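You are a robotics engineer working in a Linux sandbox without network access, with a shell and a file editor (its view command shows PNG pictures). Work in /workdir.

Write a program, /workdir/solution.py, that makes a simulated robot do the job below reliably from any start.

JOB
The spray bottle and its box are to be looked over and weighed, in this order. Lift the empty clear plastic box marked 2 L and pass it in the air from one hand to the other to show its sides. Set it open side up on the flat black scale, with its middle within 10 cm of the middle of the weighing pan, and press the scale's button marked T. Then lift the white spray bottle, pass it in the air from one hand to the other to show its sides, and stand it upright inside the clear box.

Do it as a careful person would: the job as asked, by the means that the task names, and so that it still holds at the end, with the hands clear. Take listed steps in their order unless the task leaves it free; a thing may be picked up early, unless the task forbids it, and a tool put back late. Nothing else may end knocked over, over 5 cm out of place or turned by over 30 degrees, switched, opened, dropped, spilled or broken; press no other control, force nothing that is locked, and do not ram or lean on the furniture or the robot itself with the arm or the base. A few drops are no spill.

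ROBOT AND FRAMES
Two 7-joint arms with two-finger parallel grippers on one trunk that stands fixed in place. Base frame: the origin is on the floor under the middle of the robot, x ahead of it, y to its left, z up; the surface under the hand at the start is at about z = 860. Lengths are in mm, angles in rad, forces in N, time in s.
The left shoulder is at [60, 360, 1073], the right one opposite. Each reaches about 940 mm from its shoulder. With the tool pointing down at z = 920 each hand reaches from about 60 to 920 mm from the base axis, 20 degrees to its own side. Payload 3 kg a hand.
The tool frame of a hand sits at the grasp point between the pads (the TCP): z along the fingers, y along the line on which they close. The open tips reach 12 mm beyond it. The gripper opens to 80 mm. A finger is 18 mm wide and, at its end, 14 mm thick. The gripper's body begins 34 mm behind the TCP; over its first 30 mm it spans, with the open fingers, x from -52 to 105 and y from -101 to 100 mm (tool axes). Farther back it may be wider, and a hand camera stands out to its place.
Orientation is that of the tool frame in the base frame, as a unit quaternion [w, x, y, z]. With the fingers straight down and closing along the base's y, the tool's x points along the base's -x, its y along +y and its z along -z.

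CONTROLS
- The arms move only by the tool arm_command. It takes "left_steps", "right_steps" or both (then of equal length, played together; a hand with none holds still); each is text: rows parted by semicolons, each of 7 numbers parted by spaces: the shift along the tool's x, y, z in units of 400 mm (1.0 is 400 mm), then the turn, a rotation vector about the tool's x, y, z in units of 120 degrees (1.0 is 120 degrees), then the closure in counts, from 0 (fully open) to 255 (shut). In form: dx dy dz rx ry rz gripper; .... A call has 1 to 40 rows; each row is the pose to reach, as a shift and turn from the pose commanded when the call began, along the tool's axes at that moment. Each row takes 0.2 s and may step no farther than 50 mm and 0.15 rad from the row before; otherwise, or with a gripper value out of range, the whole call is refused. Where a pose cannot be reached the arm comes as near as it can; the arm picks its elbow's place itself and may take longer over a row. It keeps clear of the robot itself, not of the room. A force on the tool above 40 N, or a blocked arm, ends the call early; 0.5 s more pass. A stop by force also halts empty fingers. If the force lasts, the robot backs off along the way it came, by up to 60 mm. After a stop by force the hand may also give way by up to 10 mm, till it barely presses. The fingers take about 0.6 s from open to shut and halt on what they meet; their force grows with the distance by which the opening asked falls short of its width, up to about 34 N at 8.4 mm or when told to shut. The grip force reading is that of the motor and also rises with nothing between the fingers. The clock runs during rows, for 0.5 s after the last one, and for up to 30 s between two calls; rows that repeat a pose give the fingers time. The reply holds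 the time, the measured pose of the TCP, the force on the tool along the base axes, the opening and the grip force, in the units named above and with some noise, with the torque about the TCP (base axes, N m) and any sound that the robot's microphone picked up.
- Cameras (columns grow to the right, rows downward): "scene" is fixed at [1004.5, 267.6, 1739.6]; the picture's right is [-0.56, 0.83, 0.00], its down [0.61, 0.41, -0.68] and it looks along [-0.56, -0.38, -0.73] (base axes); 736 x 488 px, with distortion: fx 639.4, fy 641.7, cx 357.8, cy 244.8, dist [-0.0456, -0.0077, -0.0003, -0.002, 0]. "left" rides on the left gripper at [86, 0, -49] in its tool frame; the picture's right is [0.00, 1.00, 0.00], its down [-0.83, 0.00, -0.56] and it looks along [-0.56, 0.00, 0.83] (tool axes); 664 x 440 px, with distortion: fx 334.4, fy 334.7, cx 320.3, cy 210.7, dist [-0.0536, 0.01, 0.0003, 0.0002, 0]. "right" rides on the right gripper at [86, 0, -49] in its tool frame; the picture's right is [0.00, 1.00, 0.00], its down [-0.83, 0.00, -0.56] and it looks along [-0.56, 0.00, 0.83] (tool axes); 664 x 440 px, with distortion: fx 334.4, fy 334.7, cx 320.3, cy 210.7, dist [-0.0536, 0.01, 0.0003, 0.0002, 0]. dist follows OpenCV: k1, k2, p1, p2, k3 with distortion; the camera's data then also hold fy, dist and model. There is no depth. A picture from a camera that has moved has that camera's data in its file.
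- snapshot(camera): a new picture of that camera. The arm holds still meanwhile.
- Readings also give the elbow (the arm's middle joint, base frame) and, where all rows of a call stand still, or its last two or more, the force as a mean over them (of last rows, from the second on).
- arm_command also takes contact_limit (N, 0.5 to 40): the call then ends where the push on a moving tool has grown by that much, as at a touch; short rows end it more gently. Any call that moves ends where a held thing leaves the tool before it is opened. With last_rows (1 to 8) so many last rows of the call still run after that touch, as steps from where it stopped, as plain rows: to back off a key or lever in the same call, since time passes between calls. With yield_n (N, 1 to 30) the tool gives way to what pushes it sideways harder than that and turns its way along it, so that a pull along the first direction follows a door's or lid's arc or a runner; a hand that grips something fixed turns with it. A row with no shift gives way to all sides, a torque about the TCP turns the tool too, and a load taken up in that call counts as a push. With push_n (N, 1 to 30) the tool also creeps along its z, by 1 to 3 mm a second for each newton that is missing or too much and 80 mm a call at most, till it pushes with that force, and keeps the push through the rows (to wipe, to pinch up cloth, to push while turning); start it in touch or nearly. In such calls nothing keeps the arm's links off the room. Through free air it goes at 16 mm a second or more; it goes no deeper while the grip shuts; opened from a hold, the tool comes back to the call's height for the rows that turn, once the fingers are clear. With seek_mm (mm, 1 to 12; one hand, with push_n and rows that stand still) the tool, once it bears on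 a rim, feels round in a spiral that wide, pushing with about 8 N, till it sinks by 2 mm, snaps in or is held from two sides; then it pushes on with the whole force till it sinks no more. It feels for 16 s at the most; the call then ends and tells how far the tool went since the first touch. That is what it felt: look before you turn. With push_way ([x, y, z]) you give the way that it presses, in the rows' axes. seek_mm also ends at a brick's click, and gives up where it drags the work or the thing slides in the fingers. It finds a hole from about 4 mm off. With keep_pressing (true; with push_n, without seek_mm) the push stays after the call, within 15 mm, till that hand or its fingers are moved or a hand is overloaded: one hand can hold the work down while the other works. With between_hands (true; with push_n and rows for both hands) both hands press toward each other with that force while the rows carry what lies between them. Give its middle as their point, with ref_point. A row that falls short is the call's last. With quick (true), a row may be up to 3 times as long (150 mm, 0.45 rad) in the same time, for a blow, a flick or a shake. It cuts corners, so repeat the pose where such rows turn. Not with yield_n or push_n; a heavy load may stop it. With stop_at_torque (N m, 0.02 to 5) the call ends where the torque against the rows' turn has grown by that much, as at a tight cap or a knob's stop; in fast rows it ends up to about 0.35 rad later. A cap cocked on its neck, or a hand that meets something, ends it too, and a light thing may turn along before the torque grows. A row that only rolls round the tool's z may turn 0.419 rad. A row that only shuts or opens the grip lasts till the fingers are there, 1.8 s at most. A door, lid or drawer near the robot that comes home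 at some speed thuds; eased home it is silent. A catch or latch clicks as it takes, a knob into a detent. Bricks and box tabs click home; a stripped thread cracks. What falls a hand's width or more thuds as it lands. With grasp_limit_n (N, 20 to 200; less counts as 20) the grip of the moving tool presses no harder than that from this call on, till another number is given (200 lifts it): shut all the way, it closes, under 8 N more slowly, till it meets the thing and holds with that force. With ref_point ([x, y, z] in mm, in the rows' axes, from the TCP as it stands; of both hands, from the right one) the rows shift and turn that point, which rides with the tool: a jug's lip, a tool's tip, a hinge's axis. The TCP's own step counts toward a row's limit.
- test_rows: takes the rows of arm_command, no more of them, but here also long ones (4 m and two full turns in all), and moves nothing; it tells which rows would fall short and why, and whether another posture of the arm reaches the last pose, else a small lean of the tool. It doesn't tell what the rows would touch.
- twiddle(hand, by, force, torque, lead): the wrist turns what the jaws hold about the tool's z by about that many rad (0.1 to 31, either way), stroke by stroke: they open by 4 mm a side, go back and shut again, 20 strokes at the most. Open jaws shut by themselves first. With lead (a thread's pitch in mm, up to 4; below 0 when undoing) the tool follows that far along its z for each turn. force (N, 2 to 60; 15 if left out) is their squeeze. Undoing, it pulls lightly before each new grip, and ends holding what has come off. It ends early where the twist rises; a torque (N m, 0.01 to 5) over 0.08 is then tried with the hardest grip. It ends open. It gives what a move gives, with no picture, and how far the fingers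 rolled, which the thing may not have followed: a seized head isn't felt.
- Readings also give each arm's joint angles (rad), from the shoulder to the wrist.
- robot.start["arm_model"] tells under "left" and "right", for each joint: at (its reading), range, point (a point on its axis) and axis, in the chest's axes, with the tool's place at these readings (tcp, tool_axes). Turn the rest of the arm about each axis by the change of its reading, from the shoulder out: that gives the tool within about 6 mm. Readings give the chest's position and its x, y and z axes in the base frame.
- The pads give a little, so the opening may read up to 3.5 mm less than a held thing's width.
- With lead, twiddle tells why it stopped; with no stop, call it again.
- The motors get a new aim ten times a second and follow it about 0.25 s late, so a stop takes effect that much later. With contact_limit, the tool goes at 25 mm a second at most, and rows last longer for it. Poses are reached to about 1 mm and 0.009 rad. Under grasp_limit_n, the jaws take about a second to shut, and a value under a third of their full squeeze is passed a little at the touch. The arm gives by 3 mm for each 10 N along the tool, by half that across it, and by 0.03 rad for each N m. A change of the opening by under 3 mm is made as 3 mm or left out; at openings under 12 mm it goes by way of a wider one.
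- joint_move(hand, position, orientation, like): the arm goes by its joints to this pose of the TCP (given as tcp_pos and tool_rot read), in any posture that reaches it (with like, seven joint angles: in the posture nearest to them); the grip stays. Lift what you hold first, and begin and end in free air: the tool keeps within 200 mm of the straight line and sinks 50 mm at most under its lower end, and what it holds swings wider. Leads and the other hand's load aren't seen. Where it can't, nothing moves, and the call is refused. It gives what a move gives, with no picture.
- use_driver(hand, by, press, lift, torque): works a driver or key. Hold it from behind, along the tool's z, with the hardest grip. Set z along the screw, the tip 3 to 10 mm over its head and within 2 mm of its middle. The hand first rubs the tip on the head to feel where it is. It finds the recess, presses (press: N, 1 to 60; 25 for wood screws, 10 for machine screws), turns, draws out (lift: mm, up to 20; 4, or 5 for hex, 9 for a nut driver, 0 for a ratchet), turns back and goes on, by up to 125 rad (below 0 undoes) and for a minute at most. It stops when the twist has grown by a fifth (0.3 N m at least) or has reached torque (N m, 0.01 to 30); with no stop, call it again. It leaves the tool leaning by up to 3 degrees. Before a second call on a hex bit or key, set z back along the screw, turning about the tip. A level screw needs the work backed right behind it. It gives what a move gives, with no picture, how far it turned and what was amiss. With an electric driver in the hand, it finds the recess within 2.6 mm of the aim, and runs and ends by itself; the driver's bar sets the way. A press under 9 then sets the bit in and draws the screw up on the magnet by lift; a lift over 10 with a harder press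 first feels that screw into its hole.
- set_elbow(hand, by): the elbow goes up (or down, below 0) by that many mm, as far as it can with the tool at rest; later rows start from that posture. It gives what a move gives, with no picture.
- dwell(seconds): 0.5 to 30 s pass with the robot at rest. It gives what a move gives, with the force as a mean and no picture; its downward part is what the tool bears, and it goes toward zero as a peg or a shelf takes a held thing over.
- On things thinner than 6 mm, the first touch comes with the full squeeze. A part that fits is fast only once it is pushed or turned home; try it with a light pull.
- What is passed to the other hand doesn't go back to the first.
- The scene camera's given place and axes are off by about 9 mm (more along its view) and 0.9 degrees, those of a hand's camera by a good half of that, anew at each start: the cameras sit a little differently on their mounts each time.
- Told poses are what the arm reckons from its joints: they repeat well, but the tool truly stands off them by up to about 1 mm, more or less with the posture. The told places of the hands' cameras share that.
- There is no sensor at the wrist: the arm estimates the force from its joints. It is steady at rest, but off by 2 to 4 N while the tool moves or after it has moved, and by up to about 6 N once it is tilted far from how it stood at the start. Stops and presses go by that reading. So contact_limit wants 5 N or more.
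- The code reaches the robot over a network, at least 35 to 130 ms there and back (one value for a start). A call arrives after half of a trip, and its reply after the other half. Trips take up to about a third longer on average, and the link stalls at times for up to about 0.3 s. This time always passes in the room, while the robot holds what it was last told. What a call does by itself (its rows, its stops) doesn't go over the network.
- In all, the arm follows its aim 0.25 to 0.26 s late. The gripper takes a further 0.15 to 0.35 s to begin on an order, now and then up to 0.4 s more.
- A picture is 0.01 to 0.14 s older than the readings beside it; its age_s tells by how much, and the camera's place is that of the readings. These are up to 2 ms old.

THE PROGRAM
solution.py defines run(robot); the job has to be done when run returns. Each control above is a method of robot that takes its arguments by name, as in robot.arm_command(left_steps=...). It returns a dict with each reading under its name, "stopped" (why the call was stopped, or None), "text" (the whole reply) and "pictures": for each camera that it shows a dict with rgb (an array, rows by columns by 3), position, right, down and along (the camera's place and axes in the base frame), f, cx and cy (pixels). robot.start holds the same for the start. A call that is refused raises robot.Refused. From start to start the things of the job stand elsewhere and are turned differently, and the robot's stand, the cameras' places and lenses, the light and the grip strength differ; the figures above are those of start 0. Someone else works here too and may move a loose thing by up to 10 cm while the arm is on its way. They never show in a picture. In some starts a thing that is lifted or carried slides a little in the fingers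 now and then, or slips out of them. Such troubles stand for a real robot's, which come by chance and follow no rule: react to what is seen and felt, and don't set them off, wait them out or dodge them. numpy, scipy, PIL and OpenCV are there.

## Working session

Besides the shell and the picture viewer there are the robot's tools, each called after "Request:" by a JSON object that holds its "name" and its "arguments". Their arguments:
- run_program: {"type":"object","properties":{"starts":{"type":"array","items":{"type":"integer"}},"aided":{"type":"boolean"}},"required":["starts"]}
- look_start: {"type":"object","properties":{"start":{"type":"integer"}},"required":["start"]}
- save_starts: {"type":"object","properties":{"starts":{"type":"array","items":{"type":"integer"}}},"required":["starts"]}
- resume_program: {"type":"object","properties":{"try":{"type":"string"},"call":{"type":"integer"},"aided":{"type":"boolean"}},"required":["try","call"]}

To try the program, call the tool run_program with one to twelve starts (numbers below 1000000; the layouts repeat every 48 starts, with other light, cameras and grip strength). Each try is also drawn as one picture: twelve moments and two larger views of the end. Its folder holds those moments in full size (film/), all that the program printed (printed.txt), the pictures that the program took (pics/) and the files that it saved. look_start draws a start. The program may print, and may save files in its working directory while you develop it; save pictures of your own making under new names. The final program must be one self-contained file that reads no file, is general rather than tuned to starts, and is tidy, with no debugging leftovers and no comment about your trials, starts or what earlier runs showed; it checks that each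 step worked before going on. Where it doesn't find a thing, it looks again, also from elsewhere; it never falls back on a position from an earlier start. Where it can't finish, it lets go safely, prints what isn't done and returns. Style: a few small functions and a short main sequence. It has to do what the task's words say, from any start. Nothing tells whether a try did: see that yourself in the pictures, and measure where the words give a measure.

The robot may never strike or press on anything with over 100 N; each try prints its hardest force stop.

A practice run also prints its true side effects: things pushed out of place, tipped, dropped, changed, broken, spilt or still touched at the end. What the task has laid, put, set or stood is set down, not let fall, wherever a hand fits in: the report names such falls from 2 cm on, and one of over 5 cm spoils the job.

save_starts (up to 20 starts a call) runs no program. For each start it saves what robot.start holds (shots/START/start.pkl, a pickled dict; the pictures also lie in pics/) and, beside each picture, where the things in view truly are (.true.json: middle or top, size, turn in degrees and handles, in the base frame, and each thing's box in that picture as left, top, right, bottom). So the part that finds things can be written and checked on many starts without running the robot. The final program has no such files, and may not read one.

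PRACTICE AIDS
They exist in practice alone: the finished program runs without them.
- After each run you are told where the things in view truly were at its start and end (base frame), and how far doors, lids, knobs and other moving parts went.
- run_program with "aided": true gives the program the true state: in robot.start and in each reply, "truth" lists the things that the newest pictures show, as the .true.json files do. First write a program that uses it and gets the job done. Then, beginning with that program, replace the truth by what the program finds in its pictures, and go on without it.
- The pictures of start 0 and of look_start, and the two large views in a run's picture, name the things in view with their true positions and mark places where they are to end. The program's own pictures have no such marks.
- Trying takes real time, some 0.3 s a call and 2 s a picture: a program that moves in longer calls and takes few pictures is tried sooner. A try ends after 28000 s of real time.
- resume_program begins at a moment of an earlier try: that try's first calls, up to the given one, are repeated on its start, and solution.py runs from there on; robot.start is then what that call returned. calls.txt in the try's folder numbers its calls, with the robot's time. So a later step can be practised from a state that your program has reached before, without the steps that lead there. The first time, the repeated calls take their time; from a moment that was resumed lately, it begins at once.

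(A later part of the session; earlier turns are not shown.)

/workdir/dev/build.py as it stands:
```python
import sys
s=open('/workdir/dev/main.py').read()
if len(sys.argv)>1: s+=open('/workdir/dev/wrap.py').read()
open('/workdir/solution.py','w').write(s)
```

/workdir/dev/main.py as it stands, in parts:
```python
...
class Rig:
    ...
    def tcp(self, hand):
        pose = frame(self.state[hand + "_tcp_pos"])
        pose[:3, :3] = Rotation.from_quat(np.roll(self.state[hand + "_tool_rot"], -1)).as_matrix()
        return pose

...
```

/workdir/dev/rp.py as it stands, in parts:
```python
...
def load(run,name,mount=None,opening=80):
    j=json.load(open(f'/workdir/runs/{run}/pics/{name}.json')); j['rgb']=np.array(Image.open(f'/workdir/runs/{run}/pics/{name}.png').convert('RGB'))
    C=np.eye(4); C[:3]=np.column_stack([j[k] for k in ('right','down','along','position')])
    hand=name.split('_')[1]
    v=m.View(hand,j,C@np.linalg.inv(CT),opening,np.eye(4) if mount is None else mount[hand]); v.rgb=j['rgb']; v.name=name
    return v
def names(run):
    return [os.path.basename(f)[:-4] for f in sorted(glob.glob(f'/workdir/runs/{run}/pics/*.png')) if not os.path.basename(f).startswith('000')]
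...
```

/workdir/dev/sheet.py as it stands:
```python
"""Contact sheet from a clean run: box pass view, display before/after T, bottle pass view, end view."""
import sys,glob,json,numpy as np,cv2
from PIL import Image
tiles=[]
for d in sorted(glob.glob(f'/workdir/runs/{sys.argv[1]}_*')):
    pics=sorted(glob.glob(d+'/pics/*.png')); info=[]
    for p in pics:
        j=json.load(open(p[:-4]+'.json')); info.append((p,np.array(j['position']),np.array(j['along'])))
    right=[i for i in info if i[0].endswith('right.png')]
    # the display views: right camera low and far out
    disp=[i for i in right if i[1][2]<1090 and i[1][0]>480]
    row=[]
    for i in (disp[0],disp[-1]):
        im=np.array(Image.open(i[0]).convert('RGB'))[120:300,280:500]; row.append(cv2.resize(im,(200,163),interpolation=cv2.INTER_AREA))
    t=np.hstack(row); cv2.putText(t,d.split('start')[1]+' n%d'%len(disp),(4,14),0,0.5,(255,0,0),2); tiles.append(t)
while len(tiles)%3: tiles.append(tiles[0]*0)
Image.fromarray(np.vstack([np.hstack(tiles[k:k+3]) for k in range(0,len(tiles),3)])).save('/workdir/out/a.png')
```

View /workdir/out/s077.png

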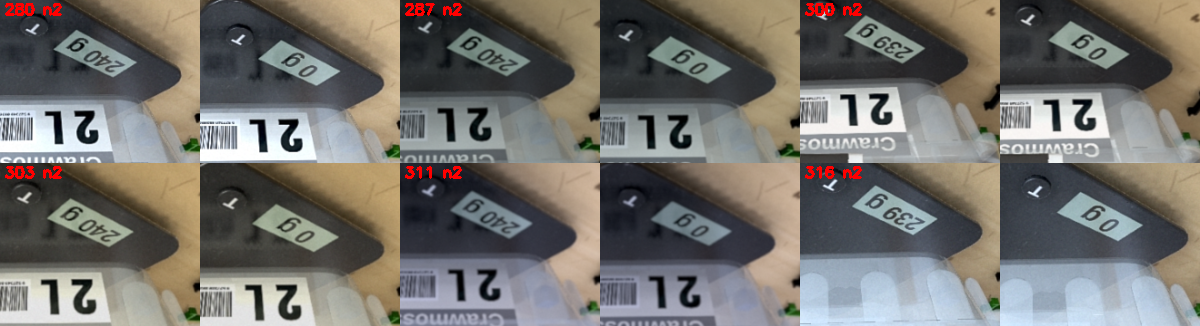

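Request:
{"name": "run_program", "arguments": {"starts": [335,336,337,338,339,340,341,342,343,344,345,346]}}

```text
start 335: the program ran to its end; ended at 240 s after 113 calls; force stops 0; side effects: none; picture: runs/079_start335/film.png
truly, at the start (base frame, mm): finished parts box middle [418.0, 280.0, 901.0], turned -177.0 degrees; bench scale pan top [733.0, -150.0, 878.0], turned -90.0 degrees; bench scale tare button middle [629.0, -205.0, 879.0], slid to -0.0 (shut 0.0, open 2.0); spray bottle middle [365.0, 83.0, 995.0], turned -40.0 degrees; tray top [418.0, 280.0, 864.0], turned -177.0 degrees; spray bottle trigger middle [337.0, 106.0, 1085.0], turned to -0.0 degrees (shut 0.0, open 20.0); bench scale middle [715.0, -150.0, 869.0], turned -90.0 degrees; print head middle [841.0, -452.0, 1080.0], slid to 90.0 (shut 0.0, open 100.0); filament scrap middle [633.0, -278.0, 861.0], turned -60.0 degrees; printer spool middle [908.0, -450.0, 1138.0], turned to -0.0 degrees (shut 0.0, open 360.0); filament scrap middle [809.0, -252.0, 861.0], turned 20.0 degrees; printer file button middle [702.0, -444.0, 889.0], slid to -0.0 (shut 0.0, open 2.0); lid middle [1010.0, -110.0, 1070.0], turned -90.0 degrees; print bed middle [820.0, -450.0, 933.0], slid to 0.0 (shut -32.0, open 32.0); printer carriage middle [840.0, -433.0, 923.0], slid to 0.0 (shut -55.0, open 30.0); printed test cube middle [710.0, 15.0, 870.0], turned -75.0 degrees
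truly, at the end (base frame, mm): finished parts box middle [737.0, -116.0, 919.0], turned -54.0 degrees; bench scale pan top [733.0, -150.0, 878.0], turned -90.0 degrees; bench scale tare button middle [629.0, -205.0, 879.0], slid to -0.0 (shut 0.0, open 2.0); spray bottle middle [725.0, -101.0, 1017.0], turned 134.0 degrees; tray top [737.0, -116.0, 882.0], turned -54.0 degrees; spray bottle trigger middle [751.0, -127.0, 1107.0], turned to -0.0 degrees (shut 0.0, open 20.0)
truly, parts that move: bench scale tare button slides from 0 (shut) to 2 (open) mm: -0 at the start, -0 to 2 on the way, -0 at the end; spray bottle trigger turns from 0 (shut) to 20 (open) degrees: -0 at the start, -0 to -0 on the way, -0 at the end; print head slides from 0 (shut) to 100 (open) mm: 90 at the start, 90 to 90 on the way, 90 at the end; printer spool turns from 0 (shut) to 360 (open) degrees: -0 at the start, -0 to -0 on the way, -0 at the end; printer file button slides from 0 (shut) to 2 (open) mm: -0 at the start, -0 to -0 on the way, -0 at the end; print bed slides from -32 (shut) to 32 (open) mm: 0 at the start, 0 to 0 on the way, 0 at the end; printer carriage slides from -55 (shut) to 30 (open) mm: 0 at the start, 0 to 0 on the way, 0 at the end; printer power switch turns from -11 (shut) to 11 (open) degrees: -11 at the start, -11 to -11 on the way, -11 at the end
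Done: the bottle stands in the tared box on the scale.

start 336: the program ran to its end; ended at 236 s after 111 calls; force stops 0; side effects: none; picture: runs/079_start336/film.png
truly, at the start (base frame, mm): finished parts box middle [484.0, 124.0, 901.0], turned -10.0 degrees; bench scale pan top [783.0, -200.0, 878.0], turned -90.0 degrees; bench scale tare button middle [679.0, -255.0, 879.0], slid to -0.0 (shut 0.0, open 2.0); spray bottle middle [437.0, -200.0, 995.0], turned 166.0 degrees; tray top [484.0, 124.0, 864.0], turned -10.0 degrees; spray bottle trigger middle [473.0, -209.0, 1085.0], turned to -0.0 degrees (shut 0.0, open 20.0); printed peg middle [670.0, 105.0, 875.0], turned -90.0 degrees; thick printed peg middle [655.0, 55.0, 875.0], turned -90.0 degrees; index card middle [680.0, 235.0, 861.0], turned -94.0 degrees; printed base plate middle [785.0, 215.0, 866.0], turned -86.0 degrees; printed hook middle [751.0, 71.0, 864.0], turned -65.0 degrees; printed hook middle [681.0, -16.0, 864.0], turned -140.0 degrees; printed test cube middle [760.0, -35.0, 870.0], turned -75.0 degrees; filament scrap middle [683.0, -328.0, 861.0], turned -60.0 degrees; index card middle [685.0, 385.0, 861.0], turned -87.0 degrees; mug middle [950.0, 190.0, 907.0], turned -60.0 degrees
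truly, at the end (base frame, mm): finished parts box middle [789.0, -163.0, 919.0], turned 126.0 degrees; bench scale pan top [783.0, -200.0, 878.0], turned -90.0 degrees; bench scale tare button middle [679.0, -255.0, 879.0], slid to -0.0 (shut 0.0, open 2.0); spray bottle middle [780.0, -149.0, 1017.0], turned 135.0 degrees; tray top [789.0, -163.0, 882.0], turned 126.0 degrees
truly, parts that move: bench scale tare button slides from 0 (shut) to 2 (open) mm: -0 at the start, -0 to 2 on the way, -0 at the end; spray bottle trigger turns from 0 (shut) to 20 (open) degrees: -0 at the start, -0 to -0 on the way, -0 at the end; printer file button slides from 0 (shut) to 2 (open) mm: -0 at the start, -0 to -0 on the way, -0 at the end; printer heat button slides from 0 (shut) to 2 (open) mm: -0 at the start, -0 to -0 on the way, -0 at the end; printer print button slides from 0 (shut) to 2 (open) mm: -0 at the start, -0 to -0 on the way, -0 at the end; print head slides from 0 (shut) to 100 (open) mm: 90 at the start, 90 to 90 on the way, 90 at the end; printer spool turns from 0 (shut) to 360 (open) degrees: -0 at the start, -0 to -0 on the way, -0 at the end; printer power switch turns from -11 (shut) to 11 (open) degrees: -11 at the start, -11 to -11 on the way, -11 at the end
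Done: the bottle stands in the tared box on the scale.

start 337: the program ran to its end; ended at 232 s after 112 calls; force stops 0; side effects: none; picture: runs/079_start337/film.png
truly, at the start (base frame, mm): finished parts box middle [492.0, 172.0, 901.0], turned 65.0 degrees; bench scale pan top [783.0, -100.0, 878.0], turned -90.0 degrees; bench scale tare button middle [679.0, -155.0, 879.0], slid to -0.0 (shut 0.0, open 2.0); spray bottle middle [559.0, -164.0, 995.0], turned -78.0 degrees; tray top [492.0, 172.0, 864.0], turned 65.0 degrees; spray bottle trigger middle [552.0, -128.0, 1085.0], turned to -0.0 degrees (shut 0.0, open 20.0); thick printed peg middle [655.0, 155.0, 875.0], turned -90.0 degrees; printed peg middle [670.0, 205.0, 875.0], turned -90.0 degrees; printed hook middle [681.0, 84.0, 864.0], turned -140.0 degrees; index card middle [680.0, 335.0, 861.0], turned -94.0 degrees; printed hook middle [751.0, 171.0, 864.0], turned -65.0 degrees; printed test cube middle [760.0, 65.0, 870.0], turned -75.0 degrees; printed base plate middle [785.0, 315.0, 866.0], turned -86.0 degrees; filament scrap middle [683.0, -228.0, 861.0], turned -60.0 degrees; index card middle [685.0, 485.0, 861.0], turned -87.0 degrees
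truly, at the end (base frame, mm): finished parts box middle [787.0, -65.0, 919.0], turned 126.0 degrees; bench scale tare button middle [679.0, -155.0, 879.0], slid to -0.0 (shut 0.0, open 2.0); spray bottle middle [774.0, -49.0, 1017.0], turned 135.0 degrees; tray top [787.0, -65.0, 882.0], turned 126.0 degrees
truly, parts that move: bench scale tare button slides from 0 (shut) to 2 (open) mm: -0 at the start, -0 to 2 on the way, -0 at the end; spray bottle trigger turns from 0 (shut) to 20 (open) degrees: -0 at the start, -0 to -0 on the way, -0 at the end; print head slides from 0 (shut) to 100 (open) mm: 90 at the start, 90 to 90 on the way, 90 at the end; printer spool turns from 0 (shut) to 360 (open) degrees: -0 at the start, -0 to -0 on the way, -0 at the end; printer file button slides from 0 (shut) to 2 (open) mm: -0 at the start, -0 to -0 on the way, -0 at the end; printer heat button slides from 0 (shut) to 2 (open) mm: -0 at the start, -0 to -0 on the way, -0 at the end; printer print button slides from 0 (shut) to 2 (open) mm: -0 at the start, -0 to -0 on the way, -0 at the end; print bed slides from -32 (shut) to 32 (open) mm: 0 at the start, 0 to 0 on the way, 0 at the end
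Done: the bottle stands in the tared box on the scale.

start 338: the program ran to its end; ended at 231 s after 111 calls; force stops 0; side effects: none; picture: runs/079_start338/film.png
truly, at the start (base frame, mm): finished parts box middle [521.0, 216.0, 901.0], turned 85.0 degrees; bench scale pan top [783.0, -150.0, 878.0], turned -90.0 degrees; bench scale tare button middle [679.0, -205.0, 879.0], slid to -0.0 (shut 0.0, open 2.0); spray bottle middle [492.0, -66.0, 995.0], turned -33.0 degrees; tray top [521.0, 216.0, 864.0], turned 85.0 degrees; spray bottle trigger middle [461.0, -46.0, 1085.0], turned to -0.0 degrees (shut 0.0, open 20.0); printed peg middle [670.0, 155.0, 875.0], turned -90.0 degrees; thick printed peg middle [655.0, 105.0, 875.0], turned -90.0 degrees; index card middle [680.0, 285.0, 861.0], turned -94.0 degrees; printed hook middle [681.0, 34.0, 864.0], turned -140.0 degrees; printed hook middle [751.0, 121.0, 864.0], turned -65.0 degrees; printed base plate middle [785.0, 265.0, 866.0], turned -86.0 degrees; index card middle [685.0, 435.0, 861.0], turned -87.0 degrees; printed test cube middle [760.0, 15.0, 870.0], turned -75.0 degrees; filament scrap middle [683.0, -278.0, 861.0], turned -60.0 degrees
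truly, at the end (base frame, mm): finished parts box middle [789.0, -116.0, 919.0], turned 126.0 degrees; bench scale pan top [783.0, -150.0, 878.0], turned -90.0 degrees; bench scale tare button middle [679.0, -205.0, 879.0], slid to -0.0 (shut 0.0, open 2.0); spray bottle middle [780.0, -100.0, 1017.0], turned 135.0 degrees; tray top [789.0, -116.0, 882.0], turned 126.0 degrees
truly, parts that move: bench scale tare button slides from 0 (shut) to 2 (open) mm: -0 at the start, -0 to 2 on the way, -0 at the end; spray bottle trigger turns from 0 (shut) to 20 (open) degrees: -0 at the start, -0 to -0 on the way, -0 at the end; print head slides from 0 (shut) to 100 (open) mm: 90 at the start, 90 to 90 on the way, 90 at the end; printer spool turns from 0 (shut) to 360 (open) degrees: -0 at the start, -0 to -0 on the way, -0 at the end; printer power switch turns from -11 (shut) to 11 (open) degrees: -11 at the start, -11 to -11 on the way, -11 at the end; printer print button slides from 0 (shut) to 2 (open) mm: -0 at the start, -0 to -0 on the way, -0 at the end; print bed slides from -32 (shut) to 32 (open) mm: 0 at the start, 0 to 0 on the way, 0 at the end; printer carriage slides from -55 (shut) to 30 (open) mm: 0 at the start, 0 to 0 on the way, 0 at the end
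Done: the bottle stands in the tared box on the scale.

start 339: the program ran to its end; ended at 240 s after 110 calls; force stops 0; side effects: none; picture: runs/079_start339/film.png
truly, at the start (base frame, mm): finished parts box middle [450.0, 278.0, 901.0], turned -80.0 degrees; bench scale pan top [733.0, -150.0, 878.0], turned -90.0 degrees; bench scale tare button middle [629.0, -205.0, 879.0], slid to -0.0 (shut 0.0, open 2.0); spray bottle middle [413.0, -261.0, 995.0], turned -170.0 degrees; tray top [450.0, 278.0, 864.0], turned -80.0 degrees; spray bottle trigger middle [449.0, -254.0, 1085.0], turned to -0.0 degrees (shut 0.0, open 20.0); printed peg middle [620.0, 155.0, 875.0], turned -90.0 degrees; index card middle [630.0, 285.0, 861.0], turned -94.0 degrees; thick printed peg middle [605.0, 105.0, 875.0], turned -90.0 degrees; print head middle [841.0, -452.0, 1080.0], slid to 90.0 (shut 0.0, open 100.0); printed base plate middle [735.0, 265.0, 866.0], turned -86.0 degrees; printed hook middle [701.0, 121.0, 864.0], turned -65.0 degrees; printed hook middle [631.0, 34.0, 864.0], turned -140.0 degrees; filament scrap middle [633.0, -278.0, 861.0], turned -60.0 degrees; index card middle [635.0, 435.0, 861.0], turned -87.0 degrees; printer spool middle [908.0, -450.0, 1138.0], turned to -0.0 degrees (shut 0.0, open 360.0)
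truly, at the end (base frame, mm): finished parts box middle [739.0, -116.0, 919.0], turned -55.0 degrees; bench scale pan top [733.0, -150.0, 878.0], turned -90.0 degrees; bench scale tare button middle [629.0, -205.0, 879.0], slid to -0.0 (shut 0.0, open 2.0); spray bottle middle [730.0, -102.0, 1017.0], turned 134.0 degrees; tray top [739.0, -116.0, 882.0], turned -55.0 degrees; spray bottle trigger middle [755.0, -128.0, 1107.0], turned to -0.0 degrees (shut 0.0, open 20.0)
truly, parts that move: bench scale tare button slides from 0 (shut) to 2 (open) mm: -0 at the start, -0 to 2 on the way, -0 at the end; spray bottle trigger turns from 0 (shut) to 20 (open) degrees: -0 at the start, -0 to -0 on the way, -0 at the end; print head slides from 0 (shut) to 100 (open) mm: 90 at the start, 90 to 90 on the way, 90 at the end; printer spool turns from 0 (shut) to 360 (open) degrees: -0 at the start, -0 to -0 on the way, -0 at the end; printer file button slides from 0 (shut) to 2 (open) mm: -0 at the start, -0 to -0 on the way, -0 at the end; printer heat button slides from 0 (shut) to 2 (open) mm: -0 at the start, -0 to -0 on the way, -0 at the end; print bed slides from -32 (shut) to 32 (open) mm: 0 at the start, 0 to 0 on the way, 0 at the end; printer print button slides from 0 (shut) to 2 (open) mm: -0 at the start, -0 to -0 on the way, -0 at the end
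Done: the bottle stands in the tared box on the scale.

start 340: the program ran to its end; ended at 230 s after 112 calls; force stops 0; side effects: none; picture: runs/079_start340/film.png
truly, at the start (base frame, mm): finished parts box middle [538.0, 1.0, 901.0], turned -99.0 degrees; bench scale pan top [833.0, -150.0, 878.0], turned -90.0 degrees; bench scale tare button middle [729.0, -205.0, 879.0], slid to -0.0 (shut 0.0, open 2.0); spray bottle middle [535.0, -225.0, 995.0], turned 56.0 degrees; tray top [538.0, 1.0, 864.0], turned -99.0 degrees; spray bottle trigger middle [514.0, -256.0, 1085.0], turned to -0.0 degrees (shut 0.0, open 20.0); thick printed peg middle [705.0, 105.0, 875.0], turned -90.0 degrees; printed peg middle [720.0, 155.0, 875.0], turned -90.0 degrees; filament scrap middle [733.0, -278.0, 861.0], turned -60.0 degrees; printer file button middle [802.0, -444.0, 889.0], slid to -0.0 (shut 0.0, open 2.0); printed hook middle [731.0, 34.0, 864.0], turned -140.0 degrees; printer heat button middle [802.0, -476.0, 889.0], slid to -0.0 (shut 0.0, open 2.0); printer print button middle [802.0, -508.0, 889.0], slid to -0.0 (shut 0.0, open 2.0); print head middle [941.0, -452.0, 1080.0], slid to 90.0 (shut 0.0, open 100.0); printed hook middle [801.0, 121.0, 864.0], turned -65.0 degrees; printer power switch middle [801.0, -548.0, 888.0], turned to -11.0 degrees (shut -11.0, open 11.0)
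truly, at the end (base frame, mm): finished parts box middle [839.0, -118.0, 919.0], turned -54.0 degrees; bench scale pan top [833.0, -150.0, 878.0], turned -90.0 degrees; bench scale tare button middle [729.0, -205.0, 879.0], slid to -0.0 (shut 0.0, open 2.0); spray bottle middle [829.0, -101.0, 1017.0], turned 135.0 degrees; tray top [839.0, -118.0, 882.0], turned -54.0 degrees
truly, parts that move: bench scale tare button slides from 0 (shut) to 2 (open) mm: -0 at the start, -0 to 2 on the way, -0 at the end; spray bottle trigger turns from 0 (shut) to 20 (open) degrees: -0 at the start, -0 to -0 on the way, -0 at the end; printer file button slides from 0 (shut) to 2 (open) mm: -0 at the start, -0 to -0 on the way, -0 at the end; printer heat button slides from 0 (shut) to 2 (open) mm: -0 at the start, -0 to -0 on the way, -0 at the end; printer print button slides from 0 (shut) to 2 (open) mm: -0 at the start, -0 to -0 on the way, -0 at the end; print head slides from 0 (shut) to 100 (open) mm: 90 at the start, 90 to 90 on the way, 90 at the end; printer power switch turns from -11 (shut) to 11 (open) degrees: -11 at the start, -11 to -11 on the way, -11 at the end; print bed slides from -32 (shut) to 32 (open) mm: 0 at the start, 0 to 0 on the way, 0 at the end
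Done: the bottle stands in the tared box on the scale.

start 341: the program ran to its end; ended at 264 s after 129 calls; force stops 0; side effects: none; picture: runs/079_start341/film.png
truly, at the start (base frame, mm): finished parts box middle [475.0, 127.0, 901.0], turned -63.0 degrees; bench scale pan top [783.0, -150.0, 878.0], turned -90.0 degrees; bench scale tare button middle [679.0, -205.0, 879.0], slid to -0.0 (shut 0.0, open 2.0); spray bottle middle [529.0, -299.0, 995.0], turned -92.0 degrees; tray top [475.0, 127.0, 864.0], turned -63.0 degrees; spray bottle trigger middle [531.0, -262.0, 1085.0], turned to -0.0 degrees (shut 0.0, open 20.0); thick printed peg middle [655.0, 105.0, 875.0], turned -90.0 degrees; printed peg middle [670.0, 155.0, 875.0], turned -90.0 degrees; printed hook middle [681.0, 34.0, 864.0], turned -140.0 degrees; filament scrap middle [683.0, -278.0, 861.0], turned -60.0 degrees; printed hook middle [751.0, 121.0, 864.0], turned -65.0 degrees; printed test cube middle [760.0, 15.0, 870.0], turned -75.0 degrees; index card middle [680.0, 285.0, 861.0], turned -94.0 degrees; printed base plate middle [785.0, 265.0, 866.0], turned -86.0 degrees; bench scale middle [765.0, -150.0, 869.0], turned -90.0 degrees; printer heat button middle [752.0, -476.0, 889.0], slid to -0.0 (shut 0.0, open 2.0)
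truly, at the end (base frame, mm): finished parts box middle [790.0, -115.0, 919.0], turned -54.0 degrees; bench scale pan top [783.0, -150.0, 878.0], turned -90.0 degrees; bench scale tare button middle [679.0, -205.0, 879.0], slid to -0.0 (shut 0.0, open 2.0); spray bottle middle [778.0, -101.0, 1017.0], turned 134.0 degrees; tray top [790.0, -115.0, 882.0], turned -54.0 degrees
truly, parts that move: bench scale tare button slides from 0 (shut) to 2 (open) mm: -0 at the start, -0 to 2 on the way, -0 at the end; spray bottle trigger turns from 0 (shut) to 20 (open) degrees: -0 at the start, -0 to -0 on the way, -0 at the end; printer heat button slides from 0 (shut) to 2 (open) mm: -0 at the start, -0 to -0 on the way, -0 at the end; printer print button slides from 0 (shut) to 2 (open) mm: -0 at the start, -0 to -0 on the way, -0 at the end; print head slides from 0 (shut) to 100 (open) mm: 90 at the start, 90 to 90 on the way, 90 at the end; printer power switch turns from -11 (shut) to 11 (open) degrees: -11 at the start, -11 to -11 on the way, -11 at the end; printer spool turns from 0 (shut) to 360 (open) degrees: -0 at the start, -0 to -0 on the way, -0 at the end; printer file button slides from 0 (shut) to 2 (open) mm: -0 at the start, -0 to -0 on the way, -0 at the end
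Trouble while trying to stand the bottle out of the way to the scale: the bottle slipped out of the right hand
Done: the bottle stands in the tared box on the scale.

start 342: the program ran to its end; ended at 241 s after 111 calls; force stops 0; side effects: none; picture: runs/079_start342/film.png
truly, at the start (base frame, mm): finished parts box middle [453.0, -48.0, 901.0], turned 91.0 degrees; bench scale pan top [733.0, -150.0, 878.0], turned -90.0 degrees; bench scale tare button middle [629.0, -205.0, 879.0], slid to -0.0 (shut 0.0, open 2.0); spray bottle middle [378.0, -325.0, 995.0], turned -180.0 degrees; tray top [453.0, -48.0, 864.0], turned 91.0 degrees; spray bottle trigger middle [415.0, -325.0, 1085.0], turned to -0.0 degrees (shut 0.0, open 20.0); print head middle [841.0, -451.0, 1080.0], slid to 90.0 (shut 0.0, open 100.0); printer heat button middle [702.0, -476.0, 889.0], slid to -0.0 (shut 0.0, open 2.0); printer file button middle [702.0, -444.0, 889.0], slid to -0.0 (shut 0.0, open 2.0); printer print button middle [702.0, -508.0, 889.0], slid to -0.0 (shut 0.0, open 2.0); printer power switch middle [701.0, -548.0, 888.0], turned to -11.0 degrees (shut -11.0, open 11.0); thick printed peg middle [605.0, 105.0, 875.0], turned -90.0 degrees; filament scrap middle [633.0, -278.0, 861.0], turned -60.0 degrees; print bed middle [820.0, -450.0, 933.0], slid to 0.0 (shut -32.0, open 32.0); printer spool middle [908.0, -450.0, 1138.0], turned to -0.0 degrees (shut 0.0, open 360.0); printed hook middle [631.0, 34.0, 864.0], turned -140.0 degrees
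truly, at the end (base frame, mm): finished parts box middle [740.0, -116.0, 919.0], turned 126.0 degrees; bench scale pan top [733.0, -150.0, 878.0], turned -90.0 degrees; bench scale tare button middle [629.0, -205.0, 879.0], slid to -0.0 (shut 0.0, open 2.0); spray bottle middle [727.0, -103.0, 1017.0], turned 134.0 degrees; tray top [740.0, -116.0, 882.0], turned 126.0 degrees; spray bottle trigger middle [753.0, -129.0, 1107.0], turned to -0.0 degrees (shut 0.0, open 20.0)
truly, parts that move: bench scale tare button slides from 0 (shut) to 2 (open) mm: -0 at the start, -0 to 2 on the way, -0 at the end; spray bottle trigger turns from 0 (shut) to 20 (open) degrees: -0 at the start, -0 to -0 on the way, -0 at the end; print head slides from 0 (shut) to 100 (open) mm: 90 at the start, 90 to 90 on the way, 90 at the end; printer heat button slides from 0 (shut) to 2 (open) mm: -0 at the start, -0 to -0 on the way, -0 at the end; printer file button slides from 0 (shut) to 2 (open) mm: -0 at the start, -0 to -0 on the way, -0 at the end; printer print button slides from 0 (shut) to 2 (open) mm: -0 at the start, -0 to -0 on the way, -0 at the end; printer power switch turns from -11 (shut) to 11 (open) degrees: -11 at the start, -11 to -11 on the way, -11 at the end; print bed slides from -32 (shut) to 32 (open) mm: 0 at the start, 0 to 0 on the way, 0 at the end
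Done: the bottle stands in the tared box on the scale.

start 343: the program ran to its end; ended at 238 s after 112 calls; force stops 0; side effects: none; picture: runs/079_start343/film.png
truly, at the start (base frame, mm): finished parts box middle [442.0, 250.0, 901.0], turned -13.0 degrees; bench scale pan top [733.0, -150.0, 878.0], turned -90.0 degrees; bench scale tare button middle [629.0, -205.0, 879.0], slid to -0.0 (shut 0.0, open 2.0); spray bottle middle [564.0, -312.0, 995.0], turned -82.0 degrees; tray top [442.0, 250.0, 864.0], turned -13.0 degrees; spray bottle trigger middle [559.0, -275.0, 1085.0], turned to -0.0 degrees (shut 0.0, open 20.0); thick printed peg middle [605.0, 105.0, 875.0], turned -90.0 degrees; printed peg middle [620.0, 155.0, 875.0], turned -90.0 degrees; filament scrap middle [633.0, -278.0, 861.0], turned -60.0 degrees; print head middle [841.0, -451.0, 1080.0], slid to 90.0 (shut 0.0, open 100.0); printed hook middle [631.0, 34.0, 864.0], turned -140.0 degrees; printed hook middle [701.0, 121.0, 864.0], turned -65.0 degrees; index card middle [630.0, 285.0, 861.0], turned -94.0 degrees; bench scale middle [715.0, -150.0, 869.0], turned -90.0 degrees; printed test cube middle [710.0, 15.0, 870.0], turned -75.0 degrees; printed base plate middle [735.0, 265.0, 866.0], turned -86.0 degrees
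truly, at the end (base frame, mm): finished parts box middle [740.0, -117.0, 919.0], turned 126.0 degrees; bench scale pan top [733.0, -150.0, 878.0], turned -90.0 degrees; bench scale tare button middle [629.0, -205.0, 879.0], slid to -0.0 (shut 0.0, open 2.0); spray bottle middle [730.0, -102.0, 1017.0], turned 134.0 degrees; tray top [740.0, -117.0, 882.0], turned 126.0 degrees; spray bottle trigger middle [756.0, -128.0, 1107.0], turned to -0.0 degrees (shut 0.0, open 20.0)
truly, parts that move: bench scale tare button slides from 0 (shut) to 2 (open) mm: -0 at the start, -0 to 2 on the way, -0 at the end; spray bottle trigger turns from 0 (shut) to 20 (open) degrees: -0 at the start, -0 to -0 on the way, -0 at the end; print head slides from 0 (shut) to 100 (open) mm: 90 at the start, 90 to 90 on the way, 90 at the end; print bed slides from -32 (shut) to 32 (open) mm: 0 at the start, 0 to 0 on the way, 0 at the end; printer print button slides from 0 (shut) to 2 (open) mm: -0 at the start, -0 to -0 on the way, -0 at the end; printer carriage slides from -55 (shut) to 30 (open) mm: 0 at the start, 0 to 0 on the way, 0 at the end; printer power switch turns from -11 (shut) to 11 (open) degrees: -11 at the start, -11 to -11 on the way, -11 at the end; printer file button slides from 0 (shut) to 2 (open) mm: -0 at the start, -0 to -0 on the way, -0 at the end
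Done: the bottle stands in the tared box on the scale.

start 344: the program ran to its end; ended at 603 s after 406 calls; force stops 0; side effects: spray tipped; spray on the floor; spray was dropped, not set down; picture: runs/079_start344/film.png
truly, at the start (base frame, mm): finished parts box middle [473.0, 191.0, 901.0], turned 173.0 degrees; bench scale pan top [783.0, -100.0, 878.0], turned -90.0 degrees; bench scale tare button middle [679.0, -155.0, 879.0], slid to -0.0 (shut 0.0, open 2.0); spray bottle middle [567.0, 8.0, 995.0], turned 2.0 degrees; tray top [473.0, 191.0, 864.0], turned 173.0 degrees; spray bottle trigger middle [530.0, 7.0, 1085.0], turned to -0.0 degrees (shut 0.0, open 20.0); printed peg middle [670.0, 205.0, 875.0], turned -90.0 degrees; thick printed peg middle [655.0, 155.0, 875.0], turned -90.0 degrees; index card middle [680.0, 335.0, 861.0], turned -94.0 degrees; printed hook middle [751.0, 171.0, 864.0], turned -65.0 degrees; printed hook middle [681.0, 84.0, 864.0], turned -140.0 degrees; printed base plate middle [785.0, 315.0, 866.0], turned -86.0 degrees; filament scrap middle [683.0, -228.0, 861.0], turned -60.0 degrees; printed test cube middle [760.0, 65.0, 870.0], turned -75.0 degrees; bench scale middle [765.0, -100.0, 869.0], turned -90.0 degrees; index card middle [685.0, 485.0, 861.0], turned -87.0 degrees
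truly, at the end (base frame, mm): finished parts box middle [787.0, -67.0, 919.0], turned -54.0 degrees; bench scale pan top [783.0, -100.0, 878.0], turned -90.0 degrees; bench scale tare button middle [679.0, -155.0, 879.0], slid to -0.0 (shut 0.0, open 2.0); spray bottle middle [183.0, -401.0, 27.0], turned -127.0 degrees; tray top [787.0, -67.0, 882.0], turned -54.0 degrees
truly, parts that move: bench scale tare button slides from 0 (shut) to 2 (open) mm: -0 at the start, -0 to 2 on the way, -0 at the end; spray bottle trigger turns from 0 (shut) to 20 (open) degrees: -0 at the start, -0 to -0 on the way, -0 at the end; print head slides from 0 (shut) to 100 (open) mm: 90 at the start, 90 to 90 on the way, 90 at the end; printer spool turns from 0 (shut) to 360 (open) degrees: -0 at the start, -0 to -0 on the way, -0 at the end; printer power switch turns from -11 (shut) to 11 (open) degrees: -11 at the start, -11 to -11 on the way, -11 at the end; printer print button slides from 0 (shut) to 2 (open) mm: -0 at the start, -0 to -0 on the way, -0 at the end; printer heat button slides from 0 (shut) to 2 (open) mm: -0 at the start, -0 to -0 on the way, -0 at the end; printer file button slides from 0 (shut) to 2 (open) mm: -0 at the start, -0 to -0 on the way, -0 at the end
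Trouble while trying to pass the bottle from the right hand to the left: the bottle slipped out of the right hand
Trouble while trying to pass the bottle from the right hand to the left: the bottle is not to be seen anywhere
Trouble while trying to pass the bottle from the right hand to the left: the bottle is not to be seen anywhere
Trouble while trying to pass the bottle from the right hand to the left: the bottle is not to be seen anywhere
Trouble while trying to pass the bottle from the right hand to the left: the bottle is not to be seen anywhere
Trouble while trying to pass the bottle from the right hand to the left: the bottle is not to be seen anywhere
Trouble while trying to pass the bottle from the right hand to the left: the bottle is not to be seen anywhere
Trouble while trying to pass the bottle from the right hand to the left: the bottle is not to be seen anywhere
Not done: pass the bottle from the right hand to the left; stand the bottle in the box; see the bottle upright in the box, with the hands clear

start 345: the program ran to its end; ended at 233 s after 112 calls; force stops 0; side effects: none; picture: runs/079_start345/film.png
truly, at the start (base frame, mm): finished parts box middle [545.0, 81.0, 901.0], turned 71.0 degrees; bench scale pan top [833.0, -150.0, 878.0], turned -90.0 degrees; bench scale tare button middle [729.0, -205.0, 879.0], slid to -0.0 (shut 0.0, open 2.0); spray bottle middle [459.0, -155.0, 995.0], turned -70.0 degrees; tray top [545.0, 81.0, 864.0], turned 71.0 degrees; spray bottle trigger middle [446.0, -120.0, 1085.0], turned to -0.0 degrees (shut 0.0, open 20.0); thick printed peg middle [705.0, 105.0, 875.0], turned -90.0 degrees; printed peg middle [720.0, 155.0, 875.0], turned -90.0 degrees; filament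 scrap middle [733.0, -278.0, 861.0], turned -60.0 degrees; printer file button middle [802.0, -444.0, 889.0], slid to -0.0 (shut 0.0, open 2.0); index card middle [730.0, 285.0, 861.0], turned -94.0 degrees; printer heat button middle [802.0, -476.0, 889.0], slid to -0.0 (shut 0.0, open 2.0); printer print button middle [802.0, -508.0, 889.0], slid to -0.0 (shut 0.0, open 2.0); printed hook middle [731.0, 34.0, 864.0], turned -140.0 degrees; printed hook middle [801.0, 121.0, 864.0], turned -65.0 degrees; printer power switch middle [801.0, -548.0, 888.0], turned to -11.0 degrees (shut -11.0, open 11.0)
truly, at the end (base frame, mm): finished parts box middle [837.0, -115.0, 919.0], turned 126.0 degrees; bench scale pan top [833.0, -150.0, 878.0], turned -90.0 degrees; bench scale tare button middle [729.0, -205.0, 879.0], slid to -0.0 (shut 0.0, open 2.0); spray bottle middle [823.0, -102.0, 1017.0], turned 134.0 degrees; tray top [837.0, -115.0, 882.0], turned 126.0 degrees
truly, parts that move: bench scale tare button slides from 0 (shut) to 2 (open) mm: -0 at the start, -0 to 2 on the way, -0 at the end; spray bottle trigger turns from 0 (shut) to 20 (open) degrees: -0 at the start, -0 to -0 on the way, -0 at the end; printer file button slides from 0 (shut) to 2 (open) mm: -0 at the start, -0 to -0 on the way, -0 at the end; printer heat button slides from 0 (shut) to 2 (open) mm: -0 at the start, -0 to -0 on the way, -0 at the end; printer print button slides from 0 (shut) to 2 (open) mm: -0 at the start, -0 to -0 on the way, -0 at the end; printer power switch turns from -11 (shut) to 11 (open) degrees: -11 at the start, -11 to -11 on the way, -11 at the end; print bed slides from -32 (shut) to 32 (open) mm: 0 at the start, 0 to 0 on the way, 0 at the end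; printer carriage slides from -55 (shut) to 30 (open) mm: 0 at the start, 0 to 0 on the way, 0 at the end
Done: the bottle stands in the tared box on the scale.

start 346: the program ran to its end; ended at 236 s after 111 calls; force stops 0; side effects: none; picture: runs/079_start346/film.png
truly, at the start (base frame, mm): finished parts box middle [430.0, 308.0, 901.0], turned 56.0 degrees; bench scale pan top [733.0, -150.0, 878.0], turned -90.0 degrees; bench scale tare button middle [629.0, -205.0, 879.0], slid to -0.0 (shut 0.0, open 2.0); spray bottle middle [419.0, -247.0, 995.0], turned -2.0 degrees; tray top [430.0, 308.0, 864.0], turned 56.0 degrees; spray bottle trigger middle [383.0, -246.0, 1085.0], turned to -0.0 degrees (shut 0.0, open 20.0); filament scrap middle [633.0, -278.0, 861.0], turned -60.0 degrees; print head middle [841.0, -452.0, 1080.0], slid to 90.0 (shut 0.0, open 100.0); printer file button middle [702.0, -444.0, 889.0], slid to -0.0 (shut 0.0, open 2.0); printer heat button middle [702.0, -476.0, 889.0], slid to -0.0 (shut 0.0, open 2.0); bench scale middle [715.0, -150.0, 869.0], turned -90.0 degrees; print bed middle [820.0, -450.0, 933.0], slid to 0.0 (shut -32.0, open 32.0); printer print button middle [702.0, -508.0, 889.0], slid to -0.0 (shut 0.0, open 2.0); small filament printer middle [829.0, -450.0, 1030.0], turned -90.0 degrees; printer carriage middle [840.0, -433.0, 923.0], slid to 0.0 (shut -55.0, open 30.0); filament scrap middle [809.0, -252.0, 861.0], turned 20.0 degrees
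truly, at the end (base frame, mm): finished parts box middle [738.0, -117.0, 919.0], turned 126.0 degrees; bench scale pan top [733.0, -150.0, 878.0], turned -90.0 degrees; bench scale tare button middle [629.0, -205.0, 879.0], slid to -0.0 (shut 0.0, open 2.0); spray bottle middle [730.0, -102.0, 1017.0], turned 134.0 degrees; tray top [738.0, -117.0, 882.0], turned 126.0 degrees; spray bottle trigger middle [756.0, -128.0, 1107.0], turned to -0.0 degrees (shut 0.0, open 20.0)
truly, parts that move: bench scale tare button slides from 0 (shut) to 2 (open) mm: -0 at the start, -0 to 2 on the way, -0 at the end; spray bottle trigger turns from 0 (shut) to 20 (open) degrees: -0 at the start, -0 to -0 on the way, -0 at the end; print head slides from 0 (shut) to 100 (open) mm: 90 at the start, 90 to 90 on the way, 90 at the end; printer file button slides from 0 (shut) to 2 (open) mm: -0 at the start, -0 to -0 on the way, -0 at the end; printer heat button slides from 0 (shut) to 2 (open) mm: -0 at the start, -0 to -0 on the way, -0 at the end; print bed slides from -32 (shut) to 32 (open) mm: 0 at the start, 0 to 0 on the way, 0 at the end; printer print button slides from 0 (shut) to 2 (open) mm: -0 at the start, -0 to -0 on the way, -0 at the end; printer carriage slides from -55 (shut) to 30 (open) mm: 0 at the start, 0 to 0 on the way, 0 at the end
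Done: the bottle stands in the tared box on the scale.
```

```bash
cd /workdir
python3 dev/sheet.py 079 2>&1 | tail -1; cp out/a.png out/s079.png; ls runs/079_start344/film; ls runs/079_start344/pics | grep png | head -48 | tr '\n' ' '; sed -n 66,100p runs/079_start344/calls.txt | tr '\n' ';'
python3 - <<'EOF'
import sys; sys.path.insert(0,'/workdir/dev')
import numpy as np, main as m, rp
run='079_start344'
for n in rp.names(run)[22:36]:
    v=rp.load(run,n); print(n,np.round(v.tcp[:3,3]),np.round(v.tcp[:3,2],2))
EOF
```

```text
00_0s.png
01_30s.png
02_61s.png
03_86s.png
04_111s.png
05_142s.png
06_187s.png
07_239s.png
08_303s.png
09_377s.png
10_499s.png
11_603s.png
000_left.png 000_right.png 000_scene.png 002_left.png 003_right.png 006_left.png 007_right.png 009_left.png 010_right.png 013_left.png 014_right.png 017_right.png 019_right.png 021_right.png 025_right.png 027_right.png 037_right.png 041_right.png 044_right.png 046_right.png 050_left.png 058_right.png 071_left.png 078_left.png 083_left.png 087_right.png 092_right.png 097_right.png 100_right.png 102_right.png 105_right.png 113_right.png 115_left.png 116_right.png 118_left.png 119_right.png 122_left.png 123_right.png 125_left.png 126_right.png 128_left.png 129_right.png 132_left.png 133_right.png 137_right.png 140_left.png 141_right.png 143_left.png 66 137.1 s arm_command;67 137.1 s snapshot;68 141.9 s arm_command;69 144.9 s arm_command;70 146.8 s arm_command;71 146.9 s snapshot;72 149.7 s arm_command;73 152.4 s arm_command;74 156.0 s arm_command;75 156.0 s snapshot;76 157.9 s arm_command;77 157.9 s snapshot;78 159.7 s arm_command;79 159.8 s snapshot;80 162.8 s arm_command;81 165.1 s arm_command;82 165.2 s snapshot;83 167.2 s arm_command;84 169.4 s arm_command;85 171.7 s arm_command;86 175.3 s arm_command;87 177.4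 s arm_command;88 177.5 s snapshot;89 181.5 s arm_command;90 181.6 s snapshot;91 181.7 s snapshot;92 184.4 s arm_command;93 184.5 s snapshot;94 184.5 s snapshot;95 187.3 s arm_command;96 187.3 s snapshot;97 187.4 s snapshot;98 193.3 s arm_command;99 193.3 s snapshot;100 193.4 s snapshot;087_right [ 647. -175. 1003.] [ 0.3   0.21 -0.93]
092_right [ 643. -182.  999.] [ 0.31  0.21 -0.93]
097_right [ 497. -564. 1271.] [ 0.15  0.4  -0.91]
100_right [ 497. -565. 1220.] [ 0.15  0.4  -0.91]
102_right [ 507. -539. 1162.] [ 0.15  0.4  -0.91]
105_right [ 514. -520. 1111.] [ 0.15  0.4  -0.91]
113_right [ 454. -473. 1320.] [-0.21  0.1  -0.97]
115_left [ 479.  330. 1260.] [-0.13  0.16 -0.98]
116_right [ 479. -330. 1260.] [-0.13 -0.16 -0.98]
118_left [ 470.  230. 1310.] [-0.31 -0.   -0.95]
119_right [ 470. -230. 1309.] [-0.31 -0.   -0.95]
122_left [ 519.  210. 1230.] [-0.15 -0.15 -0.98]
123_right [ 520. -210. 1230.] [-0.15  0.14 -0.98]
125_left [ 559.  481. 1329.] [-0.24  0.08 -0.97]
```

View /workdir/runs/079_start344/film.png

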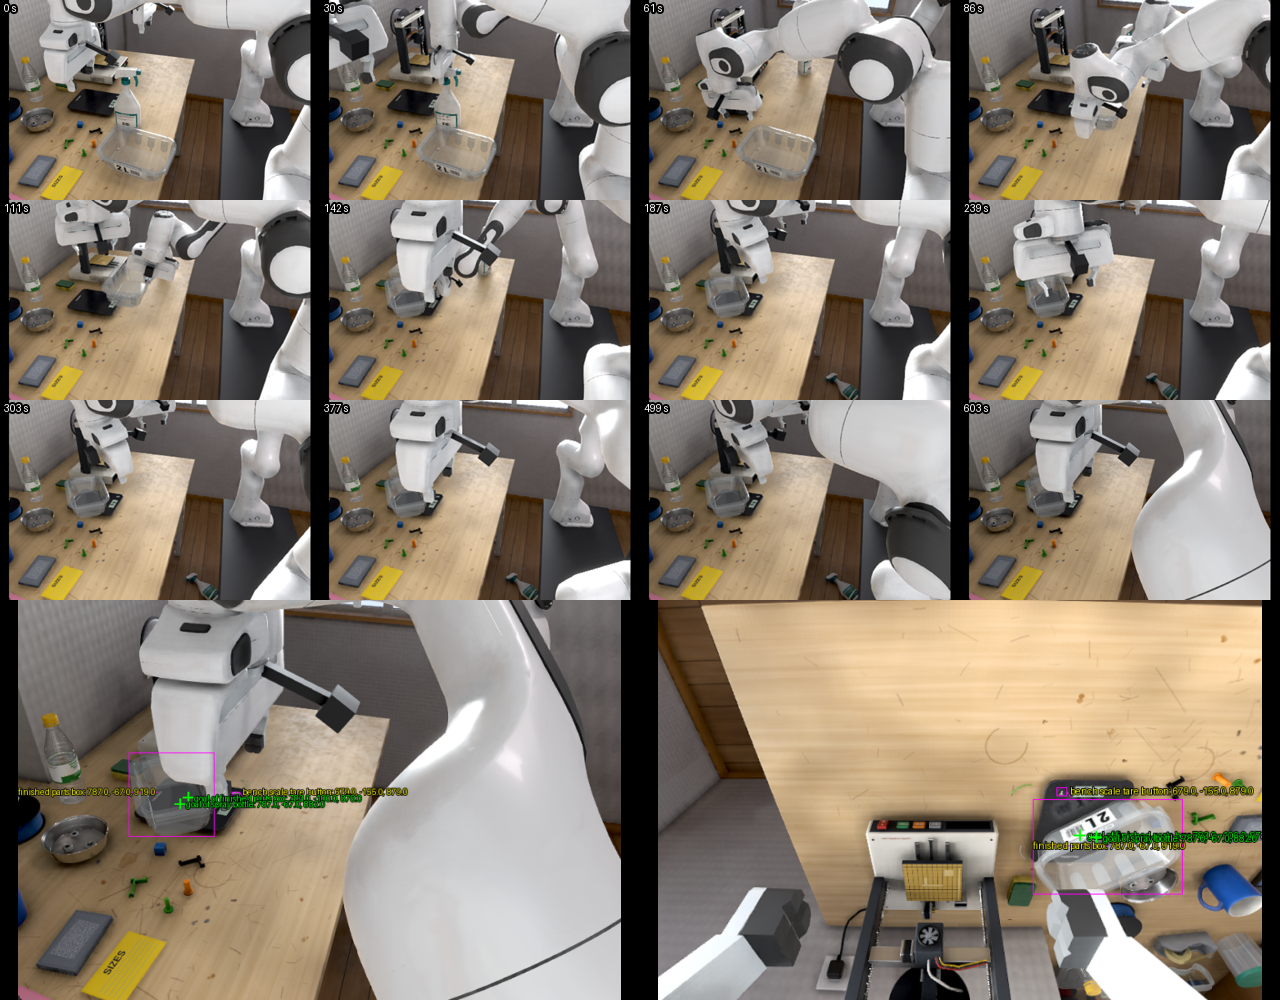

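```bash
cd /workdir && cat > dev/probe344.py <<'EOF'

def run(robot):
    s=robot.start; print(s['text'][:900]); print([t for t in s.get('truth',[]) if t['name']=='spray bottle'])
    for k in range(5):
        for cam in ('right','scene'):
            r=robot.snapshot(camera=cam)
            print(cam,r.get('t'),[(t['centre'],t['yaw'],t['tilt']) for t in r.get('truth',[]) if t['name']=='spray bottle'])
        if k>1: robot.dwell(seconds=0.6)
    print(' '*3000)
EOF
python3 dev/build.py dev && cat dev/probe344.py >> solution.py
```

```text
(no output)
```

Request:
{"name": "resume_program", "arguments": {"try": "079_start344", "call": 83, "aided": true}}

```text
start 344: the program ran to its end; ended at 171 s after 13 calls; force stops 0; side effects: spray tipped; spray on the floor; spray was dropped, not set down; picture: runs/080_start344/film.png
truly, at the start (base frame, mm): finished parts box middle [473.0, 191.0, 901.0], turned 173.0 degrees; bench scale pan top [783.0, -100.0, 878.0], turned -90.0 degrees; bench scale tare button middle [679.0, -155.0, 879.0], slid to -0.0 (shut 0.0, open 2.0); spray bottle middle [567.0, 8.0, 995.0], turned 2.0 degrees; tray top [473.0, 191.0, 864.0], turned 173.0 degrees; spray bottle trigger middle [530.0, 7.0, 1085.0], turned to -0.0 degrees (shut 0.0, open 20.0); printed peg middle [670.0, 205.0, 875.0], turned -90.0 degrees; thick printed peg middle [655.0, 155.0, 875.0], turned -90.0 degrees; index card middle [680.0, 335.0, 861.0], turned -94.0 degrees; printed hook middle [751.0, 171.0, 864.0], turned -65.0 degrees; printed hook middle [681.0, 84.0, 864.0], turned -140.0 degrees; printed base plate middle [785.0, 315.0, 866.0], turned -86.0 degrees; filament scrap middle [683.0, -228.0, 861.0], turned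 -60.0 degrees; printed test cube middle [760.0, 65.0, 870.0], turned -75.0 degrees; bench scale middle [765.0, -100.0, 869.0], turned -90.0 degrees; index card middle [685.0, 485.0, 861.0], turned -87.0 degrees
truly, at the end (base frame, mm): finished parts box middle [787.0, -67.0, 919.0], turned -54.0 degrees; bench scale pan top [783.0, -100.0, 878.0], turned -90.0 degrees; bench scale tare button middle [679.0, -155.0, 879.0], slid to -0.0 (shut 0.0, open 2.0); spray bottle middle [183.0, -401.0, 27.0], turned -127.0 degrees; tray top [787.0, -67.0, 882.0], turned -54.0 degrees; printer power switch middle [751.0, -498.0, 888.0], turned to -11.0 degrees (shut -11.0, open 11.0); printer print button middle [752.0, -458.0, 889.0], slid to -0.0 (shut 0.0, open 2.0); printer heat button middle [752.0, -426.0, 889.0], slid to -0.0 (shut 0.0, open 2.0); printer file button middle [752.0, -394.0, 889.0], slid to -0.0 (shut 0.0, open 2.0); print head middle [891.0, -402.0, 1080.0], slid to 90.0 (shut 0.0, open 100.0); print bed middle [870.0, -400.0, 933.0], slid to 0.0 (shut -32.0, open 32.0); filament scrap middle [683.0, -228.0, 861.0], turned -60.0 degrees
truly, parts that move: bench scale tare button slides from 0 (shut) to 2 (open) mm: -0 at the start, -0 to 2 on the way, -0 at the end; spray bottle trigger turns from 0 (shut) to 20 (open) degrees: -0 at the start, -0 to -0 on the way, -0 at the end; print head slides from 0 (shut) to 100 (open) mm: 90 at the start, 90 to 90 on the way, 90 at the end; printer spool turns from 0 (shut) to 360 (open) degrees: -0 at the start, -0 to -0 on the way, -0 at the end; printer power switch turns from -11 (shut) to 11 (open) degrees: -11 at the start, -11 to -11 on the way, -11 at the end; printer print button slides from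 0 (shut) to 2 (open) mm: -0 at the start, -0 to -0 on the way, -0 at the end; printer heat button slides from 0 (shut) to 2 (open) mm: -0 at the start, -0 to -0 on the way, -0 at the end; printer file button slides from 0 (shut) to 2 (open) mm: -0 at the start, -0 to -0 on the way, -0 at the end
```

```bash
cd /workdir && cp dev/solution_v19_clean.py solution.py; cut -c1-400 runs/080_start344/printed.txt; ls runs/080_start344/pics | grep png
```

```text
t: 167.2
left_tcp_pos: [439.0, 369.9, 1299.6]
left_tool_rot: [0.0, -0.001, 1.0, -0.003]
left_contact_force: [0.8, 1.9, -1.1]
left_wrist_torque: [-0.2, 0.08, 0.08]
left_opening: 79.8
left_grip_force: 0.1
left_joint angles: [0.08, -0.515, -0.075, 1.991, -0.033, 1.665, 0.014]
left_elbow: [-22.8, 373.0, 1388.9]
right_tcp_pos: [514.2, -520.7, 1156.5]
right_tool_rot: [0.179, -0.557, 0.801, 0.123]
right_contact_force: [1.2, -0.1, -1.3]
right_wrist_torque: [-0.2, 0.15, -0.14]
right_opening: 0.0
right_grip_force: 23.9
right_joint angles: [0.304, -0.312, -0.721, 2.138, 0.244, 1.264, -1.682]
right_elbow: [40.1, -423.1, 1393.1]
right joints allow a turn about the tool's z of: [3.84, -2.967]
chest position: [-0.1, -0.1, 1073.2]
chest axes: [[1.0, 0.0, 0.0], [0.0, 1.0, 0.0], [0.0, 0.0, 1.0]]
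stopped in row 8 (right hand): the held thing left the tool; the commanded pose is now the measured one
[{'name': 'spray bottle', 'centre': [454.0, -464.0, 989.0], 'size': [111.0, 58.0, 270.0], 'yaw': 68.0, 'tilt': 32, 'foot_top_z': [853.0, 1124.0]}]
right None [([437.0, -466.0, 981.0], 67.0, 38)]
scene None [([399.0, -465.0, 955.0], 69.0, 57)]
right None [([362.0, -463.0, 892.0], 76.0, 89)]
scene None [([352.0, -462.0, 890.0], 77.0, 115)]
right None [([345.0, -463.0, 875.0], 82.0, 138)]
scene None [([331.0, -469.0, 855.0], 99.0, 153)]
right None [([182.0, -403.0, 28.0], -127.0, 91)]
scene None [([184.0, -401.0, 28.0], -127.0, 91)]
right None [([183.0, -401.0, 27.0], -127.0, 91)]
scene None [([183.0, -401.0, 27.0], -127.0, 91)]
                                                                                                                                                                                                                                                                                                                                                                                                                
109_right.png
110_scene.png
111_right.png
112_scene.png
113_right.png
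114_scene.png
116_right.png
117_scene.png
119_right.png
120_scene.png
```

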